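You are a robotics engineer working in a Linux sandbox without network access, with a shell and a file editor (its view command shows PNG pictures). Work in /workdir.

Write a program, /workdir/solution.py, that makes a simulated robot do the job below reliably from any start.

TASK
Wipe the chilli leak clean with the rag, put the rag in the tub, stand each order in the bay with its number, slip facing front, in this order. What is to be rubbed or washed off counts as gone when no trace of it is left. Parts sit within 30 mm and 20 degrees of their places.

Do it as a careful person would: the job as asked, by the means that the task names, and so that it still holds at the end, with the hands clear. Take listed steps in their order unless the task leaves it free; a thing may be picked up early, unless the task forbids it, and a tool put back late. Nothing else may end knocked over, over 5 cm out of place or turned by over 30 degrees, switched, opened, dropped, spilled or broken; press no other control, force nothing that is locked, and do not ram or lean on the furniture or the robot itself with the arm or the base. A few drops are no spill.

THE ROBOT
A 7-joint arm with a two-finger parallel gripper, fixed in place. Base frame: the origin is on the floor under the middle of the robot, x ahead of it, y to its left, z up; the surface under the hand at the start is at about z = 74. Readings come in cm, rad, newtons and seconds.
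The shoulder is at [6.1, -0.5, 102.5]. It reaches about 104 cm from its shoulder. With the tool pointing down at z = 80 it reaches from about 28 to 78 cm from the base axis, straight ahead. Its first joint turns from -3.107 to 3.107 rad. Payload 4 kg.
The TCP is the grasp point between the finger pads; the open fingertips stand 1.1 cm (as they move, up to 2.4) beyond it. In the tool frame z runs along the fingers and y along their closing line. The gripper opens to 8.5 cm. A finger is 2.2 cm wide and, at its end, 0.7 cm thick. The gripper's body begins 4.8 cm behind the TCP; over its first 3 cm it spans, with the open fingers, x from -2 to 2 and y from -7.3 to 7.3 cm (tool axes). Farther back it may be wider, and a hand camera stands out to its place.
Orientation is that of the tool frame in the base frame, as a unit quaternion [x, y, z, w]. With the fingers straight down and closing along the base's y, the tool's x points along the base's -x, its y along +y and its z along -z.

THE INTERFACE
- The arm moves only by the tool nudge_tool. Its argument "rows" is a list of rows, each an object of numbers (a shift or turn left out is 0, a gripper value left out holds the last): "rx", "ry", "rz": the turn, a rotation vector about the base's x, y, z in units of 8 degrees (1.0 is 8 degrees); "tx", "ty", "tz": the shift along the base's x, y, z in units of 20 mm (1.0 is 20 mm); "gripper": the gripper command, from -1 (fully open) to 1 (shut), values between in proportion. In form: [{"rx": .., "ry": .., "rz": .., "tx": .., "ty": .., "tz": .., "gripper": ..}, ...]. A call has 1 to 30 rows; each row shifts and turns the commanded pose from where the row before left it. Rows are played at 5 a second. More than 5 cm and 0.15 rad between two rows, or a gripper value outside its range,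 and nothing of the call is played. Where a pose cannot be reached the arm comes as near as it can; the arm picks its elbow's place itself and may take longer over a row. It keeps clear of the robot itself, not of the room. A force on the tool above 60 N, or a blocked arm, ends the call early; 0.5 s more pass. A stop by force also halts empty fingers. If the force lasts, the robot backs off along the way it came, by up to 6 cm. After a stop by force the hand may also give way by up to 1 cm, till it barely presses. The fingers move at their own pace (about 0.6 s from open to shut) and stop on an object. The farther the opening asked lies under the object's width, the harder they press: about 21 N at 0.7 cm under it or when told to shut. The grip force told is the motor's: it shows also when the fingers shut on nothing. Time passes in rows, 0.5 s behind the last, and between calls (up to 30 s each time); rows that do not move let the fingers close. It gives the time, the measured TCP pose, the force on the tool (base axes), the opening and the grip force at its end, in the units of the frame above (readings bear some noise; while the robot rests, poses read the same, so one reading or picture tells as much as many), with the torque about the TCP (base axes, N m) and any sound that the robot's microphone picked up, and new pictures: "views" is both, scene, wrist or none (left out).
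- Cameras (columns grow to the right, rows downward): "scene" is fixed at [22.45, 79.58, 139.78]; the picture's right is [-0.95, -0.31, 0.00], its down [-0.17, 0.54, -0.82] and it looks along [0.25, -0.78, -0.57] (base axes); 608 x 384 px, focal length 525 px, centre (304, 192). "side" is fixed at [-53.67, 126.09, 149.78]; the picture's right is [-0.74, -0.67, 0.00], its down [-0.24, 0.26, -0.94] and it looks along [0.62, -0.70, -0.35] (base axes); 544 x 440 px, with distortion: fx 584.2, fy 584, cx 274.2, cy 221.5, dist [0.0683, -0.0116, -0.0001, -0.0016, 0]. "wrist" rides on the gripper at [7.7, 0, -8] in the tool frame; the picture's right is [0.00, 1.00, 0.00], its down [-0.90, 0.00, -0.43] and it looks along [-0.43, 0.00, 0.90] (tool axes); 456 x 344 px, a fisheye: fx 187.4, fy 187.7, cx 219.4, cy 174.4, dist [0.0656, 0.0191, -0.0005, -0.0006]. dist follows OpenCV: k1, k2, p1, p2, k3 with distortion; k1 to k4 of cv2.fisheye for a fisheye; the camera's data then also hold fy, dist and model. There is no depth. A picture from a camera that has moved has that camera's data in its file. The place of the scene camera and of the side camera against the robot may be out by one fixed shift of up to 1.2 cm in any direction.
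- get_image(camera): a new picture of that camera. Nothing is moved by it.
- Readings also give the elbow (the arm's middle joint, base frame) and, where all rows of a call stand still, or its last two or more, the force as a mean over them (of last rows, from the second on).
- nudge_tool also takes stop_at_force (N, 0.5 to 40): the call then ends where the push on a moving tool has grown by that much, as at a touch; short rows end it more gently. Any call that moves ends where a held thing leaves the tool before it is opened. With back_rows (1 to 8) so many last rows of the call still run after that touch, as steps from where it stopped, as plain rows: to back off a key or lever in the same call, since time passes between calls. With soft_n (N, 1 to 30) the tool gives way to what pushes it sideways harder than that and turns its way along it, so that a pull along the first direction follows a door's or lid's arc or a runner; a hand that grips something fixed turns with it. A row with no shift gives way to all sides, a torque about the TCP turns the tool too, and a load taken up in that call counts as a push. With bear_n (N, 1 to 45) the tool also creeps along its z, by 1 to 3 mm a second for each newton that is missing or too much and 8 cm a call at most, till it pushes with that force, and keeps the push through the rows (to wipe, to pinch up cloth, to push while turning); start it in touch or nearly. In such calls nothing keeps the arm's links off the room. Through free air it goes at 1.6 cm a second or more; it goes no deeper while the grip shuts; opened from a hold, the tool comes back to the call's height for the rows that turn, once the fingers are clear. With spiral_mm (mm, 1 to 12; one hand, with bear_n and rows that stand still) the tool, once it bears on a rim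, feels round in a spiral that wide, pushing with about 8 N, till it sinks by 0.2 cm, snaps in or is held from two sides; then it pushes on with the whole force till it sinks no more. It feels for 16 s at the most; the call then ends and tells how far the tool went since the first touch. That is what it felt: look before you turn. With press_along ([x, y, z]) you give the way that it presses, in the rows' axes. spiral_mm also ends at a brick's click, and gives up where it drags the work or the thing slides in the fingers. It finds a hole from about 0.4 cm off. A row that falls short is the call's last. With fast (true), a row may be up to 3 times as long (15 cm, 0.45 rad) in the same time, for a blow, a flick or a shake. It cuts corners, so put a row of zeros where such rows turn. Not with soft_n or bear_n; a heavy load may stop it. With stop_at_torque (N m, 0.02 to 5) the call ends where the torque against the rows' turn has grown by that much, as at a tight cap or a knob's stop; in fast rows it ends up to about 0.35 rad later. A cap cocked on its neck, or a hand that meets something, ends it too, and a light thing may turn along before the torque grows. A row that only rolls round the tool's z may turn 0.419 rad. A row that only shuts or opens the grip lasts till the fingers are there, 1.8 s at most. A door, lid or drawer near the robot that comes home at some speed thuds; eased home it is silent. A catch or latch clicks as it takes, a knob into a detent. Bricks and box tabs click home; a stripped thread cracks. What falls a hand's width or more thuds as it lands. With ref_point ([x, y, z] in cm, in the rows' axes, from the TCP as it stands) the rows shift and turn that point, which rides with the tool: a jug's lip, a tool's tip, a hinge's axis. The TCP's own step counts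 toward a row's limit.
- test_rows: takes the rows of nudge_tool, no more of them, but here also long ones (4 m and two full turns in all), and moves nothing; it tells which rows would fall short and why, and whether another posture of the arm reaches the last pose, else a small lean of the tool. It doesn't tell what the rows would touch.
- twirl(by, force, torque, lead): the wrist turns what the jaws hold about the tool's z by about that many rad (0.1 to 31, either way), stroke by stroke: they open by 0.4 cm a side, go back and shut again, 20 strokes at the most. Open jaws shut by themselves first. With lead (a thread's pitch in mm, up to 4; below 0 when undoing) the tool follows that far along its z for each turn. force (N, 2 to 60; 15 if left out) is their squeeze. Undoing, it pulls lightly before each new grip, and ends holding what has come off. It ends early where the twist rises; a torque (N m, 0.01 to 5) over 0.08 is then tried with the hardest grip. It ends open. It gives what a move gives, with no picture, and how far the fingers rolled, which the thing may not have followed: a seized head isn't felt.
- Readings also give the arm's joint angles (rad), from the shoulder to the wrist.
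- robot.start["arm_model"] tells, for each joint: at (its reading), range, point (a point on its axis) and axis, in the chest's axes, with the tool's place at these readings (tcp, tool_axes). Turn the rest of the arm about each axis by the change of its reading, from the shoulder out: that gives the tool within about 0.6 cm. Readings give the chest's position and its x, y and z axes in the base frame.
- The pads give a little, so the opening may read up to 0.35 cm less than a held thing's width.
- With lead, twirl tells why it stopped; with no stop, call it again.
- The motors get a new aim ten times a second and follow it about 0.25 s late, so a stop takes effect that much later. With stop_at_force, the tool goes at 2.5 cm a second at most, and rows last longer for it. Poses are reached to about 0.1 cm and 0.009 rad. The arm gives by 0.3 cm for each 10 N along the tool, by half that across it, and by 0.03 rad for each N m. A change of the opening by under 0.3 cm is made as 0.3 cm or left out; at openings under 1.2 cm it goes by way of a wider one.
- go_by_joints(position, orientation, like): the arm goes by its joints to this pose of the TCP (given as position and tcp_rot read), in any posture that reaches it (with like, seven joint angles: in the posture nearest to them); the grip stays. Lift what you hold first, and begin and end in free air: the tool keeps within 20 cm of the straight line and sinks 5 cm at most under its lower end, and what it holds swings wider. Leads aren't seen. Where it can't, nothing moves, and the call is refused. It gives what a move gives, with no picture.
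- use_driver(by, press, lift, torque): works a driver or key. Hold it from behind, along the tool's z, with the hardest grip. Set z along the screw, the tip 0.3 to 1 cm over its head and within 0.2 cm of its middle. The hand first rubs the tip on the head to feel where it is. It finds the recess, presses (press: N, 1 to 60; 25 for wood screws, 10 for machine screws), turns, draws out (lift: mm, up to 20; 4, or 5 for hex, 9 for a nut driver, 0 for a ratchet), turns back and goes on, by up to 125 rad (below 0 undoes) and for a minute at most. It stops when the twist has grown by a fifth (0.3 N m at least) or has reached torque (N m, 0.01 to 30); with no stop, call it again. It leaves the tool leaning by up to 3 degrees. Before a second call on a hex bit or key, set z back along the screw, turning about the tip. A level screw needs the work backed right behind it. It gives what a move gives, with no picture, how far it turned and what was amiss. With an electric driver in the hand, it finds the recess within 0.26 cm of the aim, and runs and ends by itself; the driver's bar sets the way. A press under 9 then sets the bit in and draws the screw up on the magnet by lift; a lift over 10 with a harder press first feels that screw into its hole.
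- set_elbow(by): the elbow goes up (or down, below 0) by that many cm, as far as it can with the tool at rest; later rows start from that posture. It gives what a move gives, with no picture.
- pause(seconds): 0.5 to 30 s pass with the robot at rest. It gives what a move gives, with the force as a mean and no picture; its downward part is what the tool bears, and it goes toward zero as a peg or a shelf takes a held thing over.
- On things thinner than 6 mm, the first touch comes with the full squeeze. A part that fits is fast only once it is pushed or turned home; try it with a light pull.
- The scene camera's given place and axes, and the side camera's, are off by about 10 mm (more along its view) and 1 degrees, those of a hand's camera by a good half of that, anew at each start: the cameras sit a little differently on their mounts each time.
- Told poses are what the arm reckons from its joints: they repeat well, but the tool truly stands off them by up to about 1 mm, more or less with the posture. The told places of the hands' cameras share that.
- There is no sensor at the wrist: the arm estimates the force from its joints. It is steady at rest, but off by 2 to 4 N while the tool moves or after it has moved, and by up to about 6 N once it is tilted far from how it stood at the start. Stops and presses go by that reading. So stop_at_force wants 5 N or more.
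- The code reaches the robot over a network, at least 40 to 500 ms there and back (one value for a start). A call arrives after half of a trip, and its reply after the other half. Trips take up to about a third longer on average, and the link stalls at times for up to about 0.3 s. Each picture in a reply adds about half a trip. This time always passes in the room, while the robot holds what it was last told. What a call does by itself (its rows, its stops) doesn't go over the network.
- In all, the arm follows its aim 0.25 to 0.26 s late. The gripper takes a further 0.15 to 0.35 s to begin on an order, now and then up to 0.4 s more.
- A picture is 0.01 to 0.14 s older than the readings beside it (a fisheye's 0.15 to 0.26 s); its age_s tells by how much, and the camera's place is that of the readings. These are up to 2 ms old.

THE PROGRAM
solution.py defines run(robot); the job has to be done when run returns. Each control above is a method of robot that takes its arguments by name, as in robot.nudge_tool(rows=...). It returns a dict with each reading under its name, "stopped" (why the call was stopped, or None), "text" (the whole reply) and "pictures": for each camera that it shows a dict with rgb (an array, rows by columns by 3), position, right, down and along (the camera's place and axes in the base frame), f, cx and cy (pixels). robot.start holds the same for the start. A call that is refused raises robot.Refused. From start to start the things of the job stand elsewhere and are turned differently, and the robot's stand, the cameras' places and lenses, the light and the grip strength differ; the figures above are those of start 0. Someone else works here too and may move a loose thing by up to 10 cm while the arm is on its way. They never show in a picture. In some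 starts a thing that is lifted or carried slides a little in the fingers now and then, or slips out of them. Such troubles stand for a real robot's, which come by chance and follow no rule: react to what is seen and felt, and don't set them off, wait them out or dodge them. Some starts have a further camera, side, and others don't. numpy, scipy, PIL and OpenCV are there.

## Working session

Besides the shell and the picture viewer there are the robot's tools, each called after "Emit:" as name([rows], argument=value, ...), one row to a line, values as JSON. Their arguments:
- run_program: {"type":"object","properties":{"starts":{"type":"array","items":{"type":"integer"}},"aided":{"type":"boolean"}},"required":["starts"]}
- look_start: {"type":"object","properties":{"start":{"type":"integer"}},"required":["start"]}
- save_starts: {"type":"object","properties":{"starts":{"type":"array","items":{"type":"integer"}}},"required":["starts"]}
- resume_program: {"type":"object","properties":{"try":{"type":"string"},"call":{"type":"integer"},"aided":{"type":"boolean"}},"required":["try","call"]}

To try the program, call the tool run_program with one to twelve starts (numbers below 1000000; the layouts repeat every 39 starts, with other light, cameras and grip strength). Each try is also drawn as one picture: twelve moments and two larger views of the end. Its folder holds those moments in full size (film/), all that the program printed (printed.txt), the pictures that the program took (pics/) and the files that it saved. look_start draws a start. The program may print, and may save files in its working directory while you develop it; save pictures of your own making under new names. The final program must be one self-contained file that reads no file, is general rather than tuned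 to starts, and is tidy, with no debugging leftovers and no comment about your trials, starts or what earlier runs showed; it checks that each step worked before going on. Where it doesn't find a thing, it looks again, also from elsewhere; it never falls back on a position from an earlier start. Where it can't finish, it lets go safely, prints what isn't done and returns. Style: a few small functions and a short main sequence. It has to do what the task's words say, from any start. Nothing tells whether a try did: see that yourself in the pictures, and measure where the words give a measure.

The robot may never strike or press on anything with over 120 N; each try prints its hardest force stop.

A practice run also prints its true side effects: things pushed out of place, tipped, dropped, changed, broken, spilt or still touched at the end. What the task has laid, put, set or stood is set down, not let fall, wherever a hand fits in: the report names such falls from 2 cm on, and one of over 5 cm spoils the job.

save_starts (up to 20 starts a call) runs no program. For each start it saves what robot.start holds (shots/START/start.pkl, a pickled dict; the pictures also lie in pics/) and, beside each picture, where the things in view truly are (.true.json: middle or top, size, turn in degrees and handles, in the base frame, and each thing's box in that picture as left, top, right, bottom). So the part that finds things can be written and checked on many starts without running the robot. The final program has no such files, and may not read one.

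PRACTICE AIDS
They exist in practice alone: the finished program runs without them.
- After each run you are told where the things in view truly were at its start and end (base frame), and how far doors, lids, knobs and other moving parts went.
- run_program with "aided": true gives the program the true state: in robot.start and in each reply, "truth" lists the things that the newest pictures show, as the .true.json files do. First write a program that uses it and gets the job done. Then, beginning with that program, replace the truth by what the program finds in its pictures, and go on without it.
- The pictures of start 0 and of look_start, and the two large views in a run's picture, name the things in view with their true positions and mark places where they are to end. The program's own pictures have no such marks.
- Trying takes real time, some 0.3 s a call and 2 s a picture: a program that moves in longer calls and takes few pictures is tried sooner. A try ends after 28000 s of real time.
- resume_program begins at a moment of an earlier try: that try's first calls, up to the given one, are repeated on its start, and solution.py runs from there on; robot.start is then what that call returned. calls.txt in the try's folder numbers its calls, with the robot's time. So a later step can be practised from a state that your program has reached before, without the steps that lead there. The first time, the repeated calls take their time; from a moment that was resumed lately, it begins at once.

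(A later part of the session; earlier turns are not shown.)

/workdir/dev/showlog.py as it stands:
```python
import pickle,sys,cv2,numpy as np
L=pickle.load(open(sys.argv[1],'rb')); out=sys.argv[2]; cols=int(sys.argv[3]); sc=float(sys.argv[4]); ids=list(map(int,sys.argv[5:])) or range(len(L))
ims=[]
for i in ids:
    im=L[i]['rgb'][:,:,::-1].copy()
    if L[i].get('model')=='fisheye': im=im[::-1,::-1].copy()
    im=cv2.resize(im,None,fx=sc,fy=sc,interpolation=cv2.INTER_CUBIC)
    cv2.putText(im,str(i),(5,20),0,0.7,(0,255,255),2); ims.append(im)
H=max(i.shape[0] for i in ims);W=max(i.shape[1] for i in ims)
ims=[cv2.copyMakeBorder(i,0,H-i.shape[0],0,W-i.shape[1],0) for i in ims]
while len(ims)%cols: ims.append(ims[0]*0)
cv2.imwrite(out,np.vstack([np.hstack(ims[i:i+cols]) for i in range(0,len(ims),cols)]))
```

```bash
cd /workdir; grep -v -E '^(chest|elbow|tcp_rot|joint)' runs/006_start0/printed.txt | cut -c1-300 | head -9;  python3 dev/showlog.py runs/006_start0/log.pkl dev/a.png 3 1.2 0 1 2 3 4 8 9 13 14
```

```text
path [ 49.  32. 103.] 90 0 -> [ 49.01  31.97 103.05] None F [-1.7, 0.1, -1.2] w 2.11 19.6 q [0.305, 0.646, -0.674, 1.127, 0.391, 1.487, 0.663] el [30.01, 6.9, 136.31] t 98.5
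path [ 59.  11. 103.] 90 0 -> [ 59.07  11.   102.96] None F [-1.1, 0.1, -0.2] w 2.11 19.9 q [-0.124, 0.667, -0.677, 1.094, 0.394, 1.504, 1.107] el [31.39, -3.8, 135.8] t 100.3
path [59. 11. 85.] 90 0 -> [58.96 11.03 84.96] None F [-0.7, 0.8, -0.5] w 2.11 20.6 q [-0.131, 0.829, -0.618, 1.424, 0.517, 1.052, 0.983] el [36.39, -4.69, 131.21] t 101.9
path [59. 11. 80.] 90 0 -> [59.02 11.04 82.62] stopped in row 7: the force on the tool changed by as much as was asked; the commanded pose now lies on the row's line, as far along as the tool got F [-4.3, 0.8, 3.5] w 2.11 20.3 q [-0.12, 0.859, -0.599, 1.445, 0.539, 1.002, 0.963] el [37.29, -4.52, 13
rub [59.1  10.68 81.78] None [-3.4, -3.4, 9.9] 2.16 107.6
path [59.1 10.7 89.8] 90 0 -> [58.91 10.91 89.27] None F [-2.8, 0.5, 0.3] w 2.11 20.0 q [-0.134, 0.777, -0.627, 1.363, 0.463, 1.157, 1.03] el [34.8, -4.6, 132.79] t 109.0
path [59.  3. 93.] 90 0 -> [59.04  2.95 92.98] None F [-2.5, -0.1, -1.9] w 2.11 20.2 q [-0.3, 0.714, -0.649, 1.354, 0.431, 1.216, 1.192] el [31.79, -8.71, 134.6] t 110.3
[{'name': 'rag', 'centre': [59.2, 2.9, 90.3], 'corners': [[54.6, -1.6, 89.8], [62.4, -2.8, 89.0], [62.5, 7.5, 89.0], [56.0, 8.9, 90.4]], 'top_z': 94.4, 'own_corners': [[59.3, 9.2, 89.4], [58.1, 8.4, 88.9], [56.7, 8.0, 87.8], [56.0, 8.9, 90.4]], 'lies_open': 0.14}]
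path [59. 11. 85.] 90 0 -> [59.01 11.05 84.97] None F [-2.4, -0.9, -1.0] w 2.11 20.3 q [-0.113, 0.822, -0.585, 1.417, 0.487, 1.049, 1.0] el [36.31, -4.12, 131.4] t 111.7
```

View /workdir/dev/a.png

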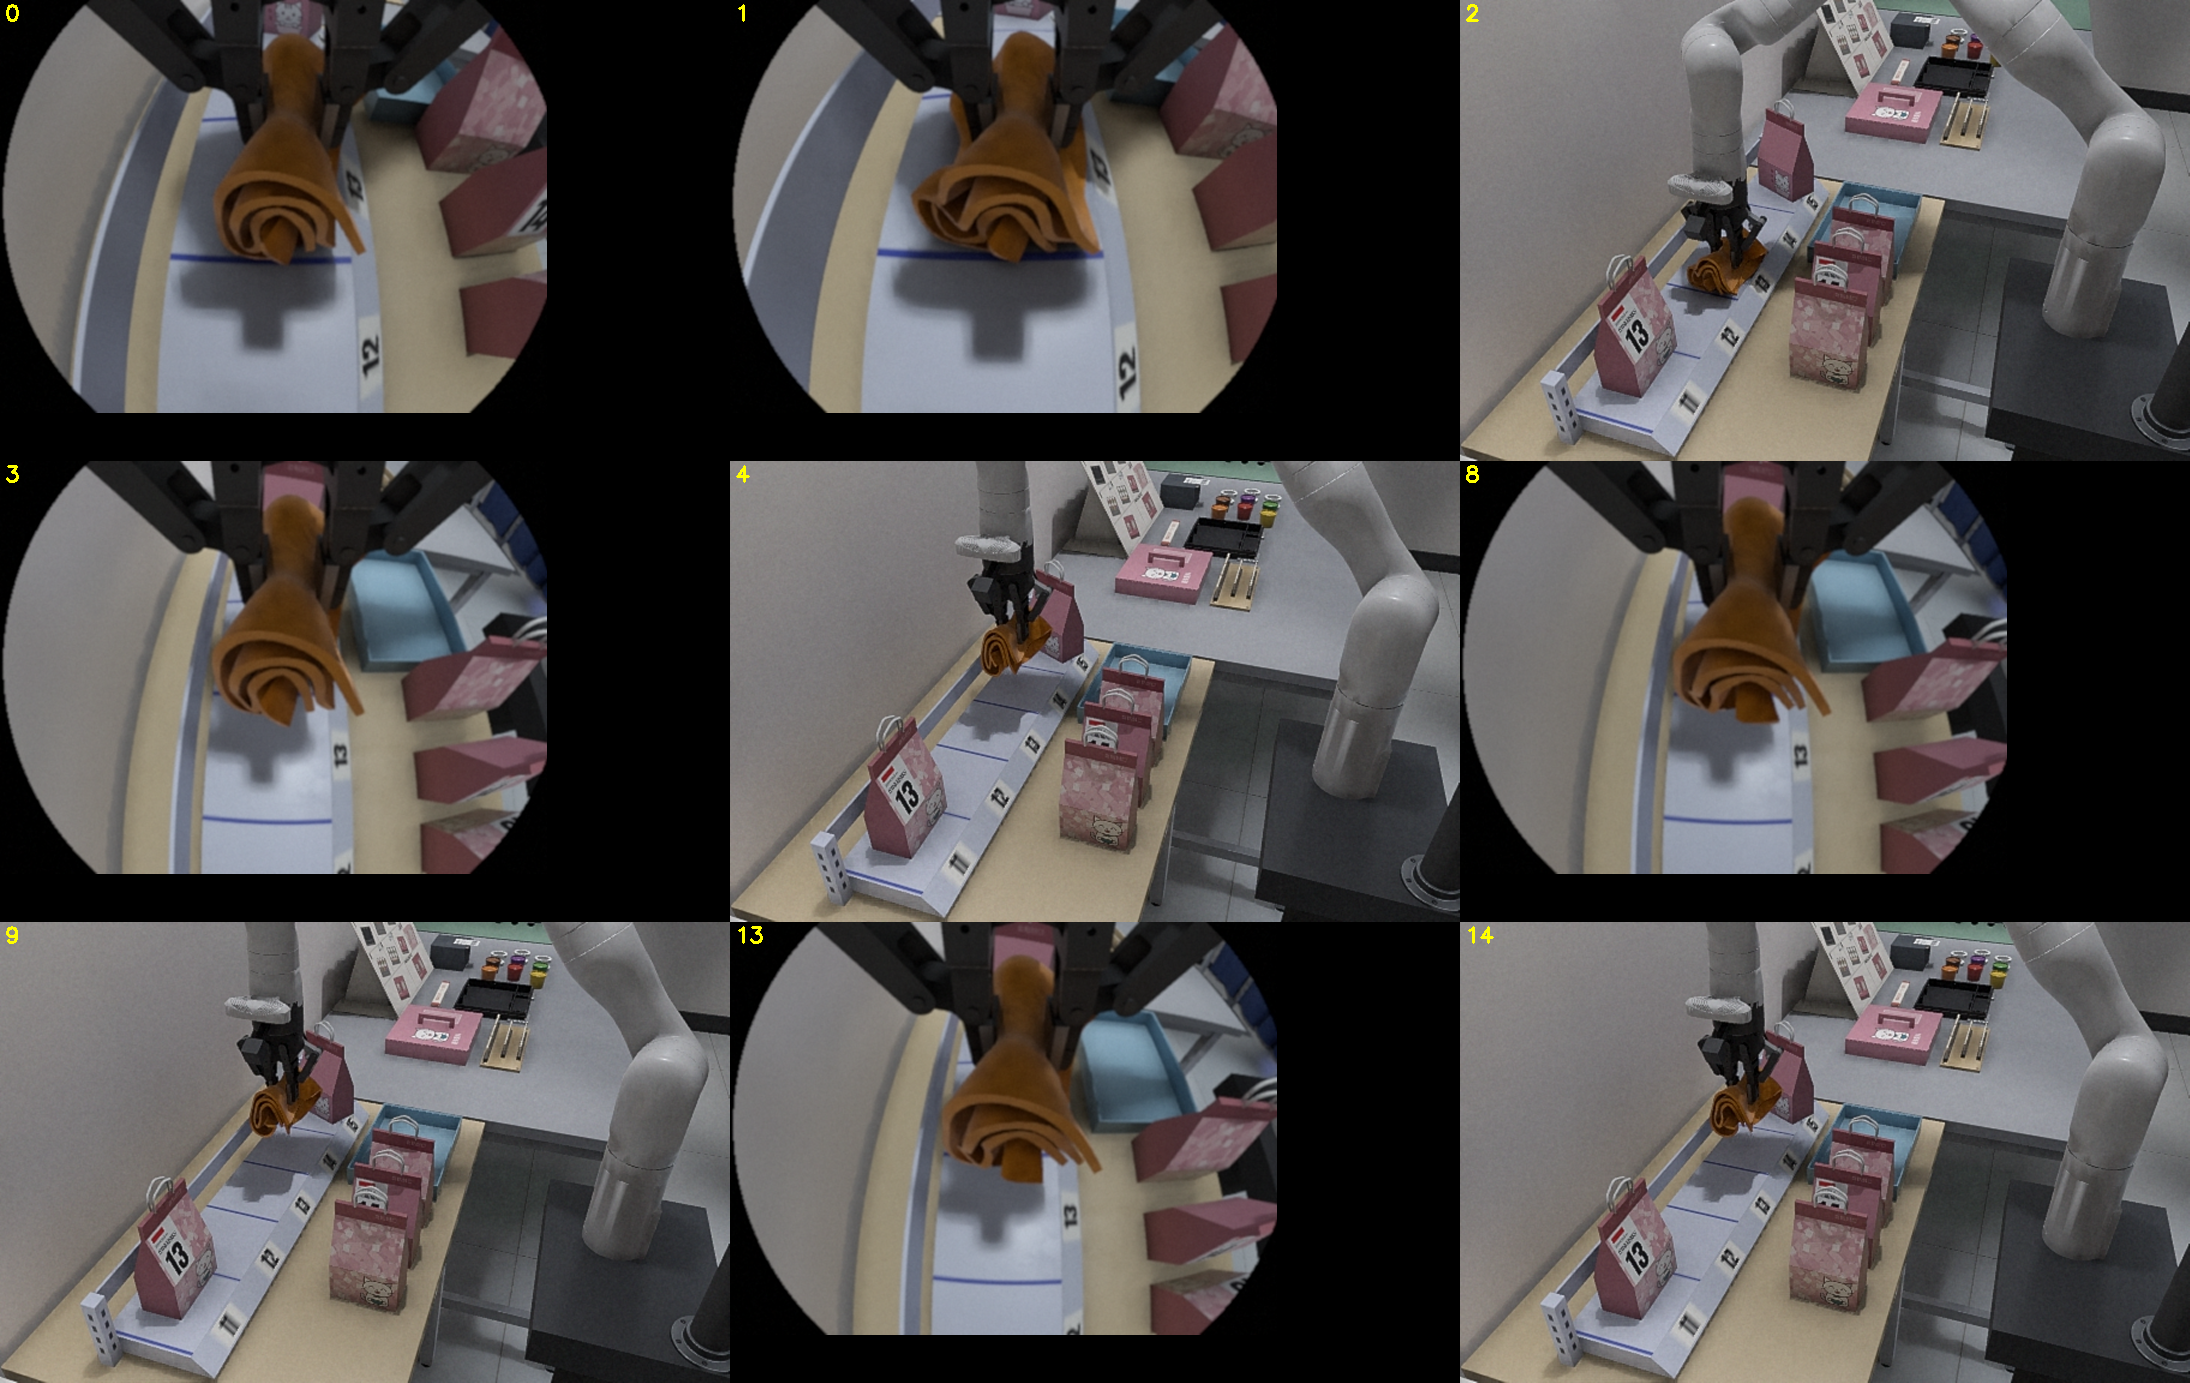

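```bash
cd /workdir; cat > dev/core1.py <<'E'
import numpy as np, cv2, pickle
from scipy.spatial.transform import Rotation
TABLE, SHELF = 74.0, 77.7
SHOULDER = np.array([6.0, 0.0, 102.5])
UPPER_ARM, FOREARM, WRIST = 42.1, 31.4, 31.0
EYE = np.array([7.7, 0.0, -8.0])

def wrap(a, period=360):
    return (a + period / 2) % period - period / 2

def about_z(a):
    return Rotation.from_euler('z', a, degrees=True).as_matrix()

def tool_axes(yaw, lean):
    a, b = np.broadcast_arrays(np.radians(yaw), np.radians(lean))
    x = np.stack([np.cos(a) * np.cos(b), np.sin(a) * np.cos(b), np.sin(b)], -1)
    z = np.stack([np.cos(a) * np.sin(b), np.sin(a) * np.sin(b), -np.cos(b)], -1)
    return np.stack([x, np.cross(z, x), z], -1)

class Arm:
    def __init__(self, robot):
        self.robot, self.state = robot, robot.start
        self.origin, self.heading = np.zeros(3), 0.0
    @property
    def place(self):
        return (np.array(self.state['position']) - self.origin) @ about_z(self.heading)
    @property
    def axes(self):
        return about_z(-self.heading) @ Rotation.from_quat(self.state['tcp_rot']).as_matrix()
    @property
    def shoulder(self):
        return (SHOULDER - self.origin) @ about_z(self.heading)
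    def bearing(self, p):
        d = np.asarray(p)[..., :2] - self.shoulder[:2]
        return np.degrees(np.arctan2(d[..., 1], d[..., 0]))
    @property
    def pose(self):
        R, out = self.axes, self.bearing(self.place)
        yaw = out + wrap(np.degrees(np.arctan2(R[0, 1], -R[1, 1])) - out)
        return np.array([*self.place, yaw, np.degrees(np.arcsin(R[2, 0]))])
    def reaches(self, pose):
        pose = np.asarray(pose, float)
        R = tool_axes(pose[..., 3], pose[..., 4])
        w = pose[..., :3] - WRIST * R[..., 2] - self.shoulder
        d = np.linalg.norm(w, axis=-1)
        rise = np.arcsin(w[..., 2] / d) - np.arccos(np.clip((FOREARM**2 + d * d - UPPER_ARM**2) / (2 * FOREARM * d), -1, 1))
        out = np.arctan2(w[..., 1], w[..., 0])
        fore = np.stack([np.cos(out) * np.cos(rise), np.sin(out) * np.cos(rise), np.sin(rise)], -1)
        f = np.einsum('...i,...ij->...j', fore, R)
        bend, roll = np.degrees(np.arccos(f[..., 2])), np.degrees(np.arctan2(f[..., 1], f[..., 0]))
        turn = pose[..., 3] - self.bearing(pose)
        return (d > 30) & (d < 72.6) & (bend > 22) & (bend < 110) & (abs(roll) < 145) & (abs(turn) < 150)
    def run(self, poses, step=4.5, grip=None, **options):
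        rows, last, R0, B = [], self.pose, self.axes, about_z(self.heading)
        for goal in np.atleast_2d(poses):
            d = goal - last
            n = int(max(np.linalg.norm(d[:3]) / step, np.linalg.norm(d[3:]) / 7.5)) + 1
            for i in range(1, n + 1):
                R1 = tool_axes(*(last + d * i / n)[3:])
                turn = B @ Rotation.from_matrix(R1 @ R0.T).as_rotvec(degrees=True) / 8
                rows.append(dict(zip(('tx', 'ty', 'tz', 'rx', 'ry', 'rz'), map(float, [*(B @ d[:3] / n / 2), *turn]))))
                R0 = R1
            last = goal
        if grip is not None: rows[0]['gripper'] = float(grip)
        for i in range(0, len(rows), 30):
            self.state = self.robot.nudge_tool(rows=rows[i:i + 30], **options)
            if self.state['stopped']: break
        o=self.state
        print('run',np.round(last,1),'err',np.round(self.pose-last,1),o['stopped'],'F',o['contact_force'],'w',o['grip_width'],'q',np.round(o['joint angles'],2),'el',o['elbow'][2],'t',o['time'])
        return self.state['stopped']
    def viewpoint(self, eye, target, floor=100):
        yaw, lean = (g.ravel() for g in np.meshgrid(np.arange(-180., 181, 15), np.arange(0., 41, 5)))
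        R = tool_axes(yaw, lean)
        poses = np.column_stack([np.asarray(eye) - R @ EYE, yaw, lean])
        v = (np.asarray(target, float) - eye) @ R
        v /= np.linalg.norm(v, axis=1, keepdims=True)
        across, along = np.degrees(np.arcsin(v[:, 1])), np.degrees(np.arctan2(v[:, 0], v[:, 2]))
        cost = np.hypot(across / 2, along + 12) + 0.06 * abs(yaw - self.pose[3]) + 0.05 * lean
        cost[~self.reaches(poses) | (poses[:, 2] < floor)] = np.inf
        return poses[cost.argmin()] if np.isfinite(cost.min()) else None
LOG=[]
def pic(arm,cam='wrist',tag=''):
    o=arm.robot.get_image(camera=cam); P=o['pictures'][cam]
    LOG.append(dict(P,cam=cam,truth=o.get('truth'),tcp=np.array(arm.state['position']),rot=arm.state['tcp_rot'],tag=tag,w=arm.state['grip_width']))
    pickle.dump(LOG,open('log.pkl','wb'))
    return LOG[-1]
E
cp dev/core1.py solution.py; cat >> solution.py <<'E'
def run(robot):
    arm=Arm(robot)
    T={x['name']:x for x in robot.start['truth'] if 'centre' in x}
    L=T['chilli leak']; h=L['yaw']+90; o=np.array(L['centre'])+about_z(h)@[1.6,-1.2,0]; o[2]=0
    p=arm.place; r=p[:2]-SHOULDER[:2]; q=np.array([*(SHOULDER[:2]+r/np.linalg.norm(r)*38),114])
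    rows=[dict(zip(('tx','ty','tz'),map(float,(q-p)/2/5)))]*5
    arm.state=robot.nudge_tool(rows=rows); pic(arm,tag='raised'); print(arm.state['joint angles'])
    arm.origin,arm.heading=o,h
    goal=np.array([-18,0,112.]); az=np.radians(h+arm.bearing(goal))
    side=np.sign(arm.state['joint angles'][6])
    yaw=np.degrees(az)+side*100
    arm.state=robot.go_by_joints(position=(o+about_z(h)@goal).tolist(),orientation=Rotation.from_matrix(tool_axes(yaw,0)).as_quat().tolist(),like=[float(az),0.3,0,1.5,0,1.4,float(side*1.75)])
    print(arm.state['stopped'],arm.state['joint angles'],arm.pose,arm.state['time']); pic(arm,tag='home')
    V=[((-24,-side*18,112),(-3,-side*20,82)),((-24,0,112),(-3,0,82)),((-24,side*18,112),(-3,side*20,82))]
    V+=[((-5,side*y,112),(-4,side*y,80)) for y in (26,9,-9,-26)]
    for e,t in V:
        p=arm.viewpoint(np.array(e,float),t)
        if p is None: print('none',e); continue
        arm.run(p); pic(arm,tag='survey')
E
```

```text
(no output)
```

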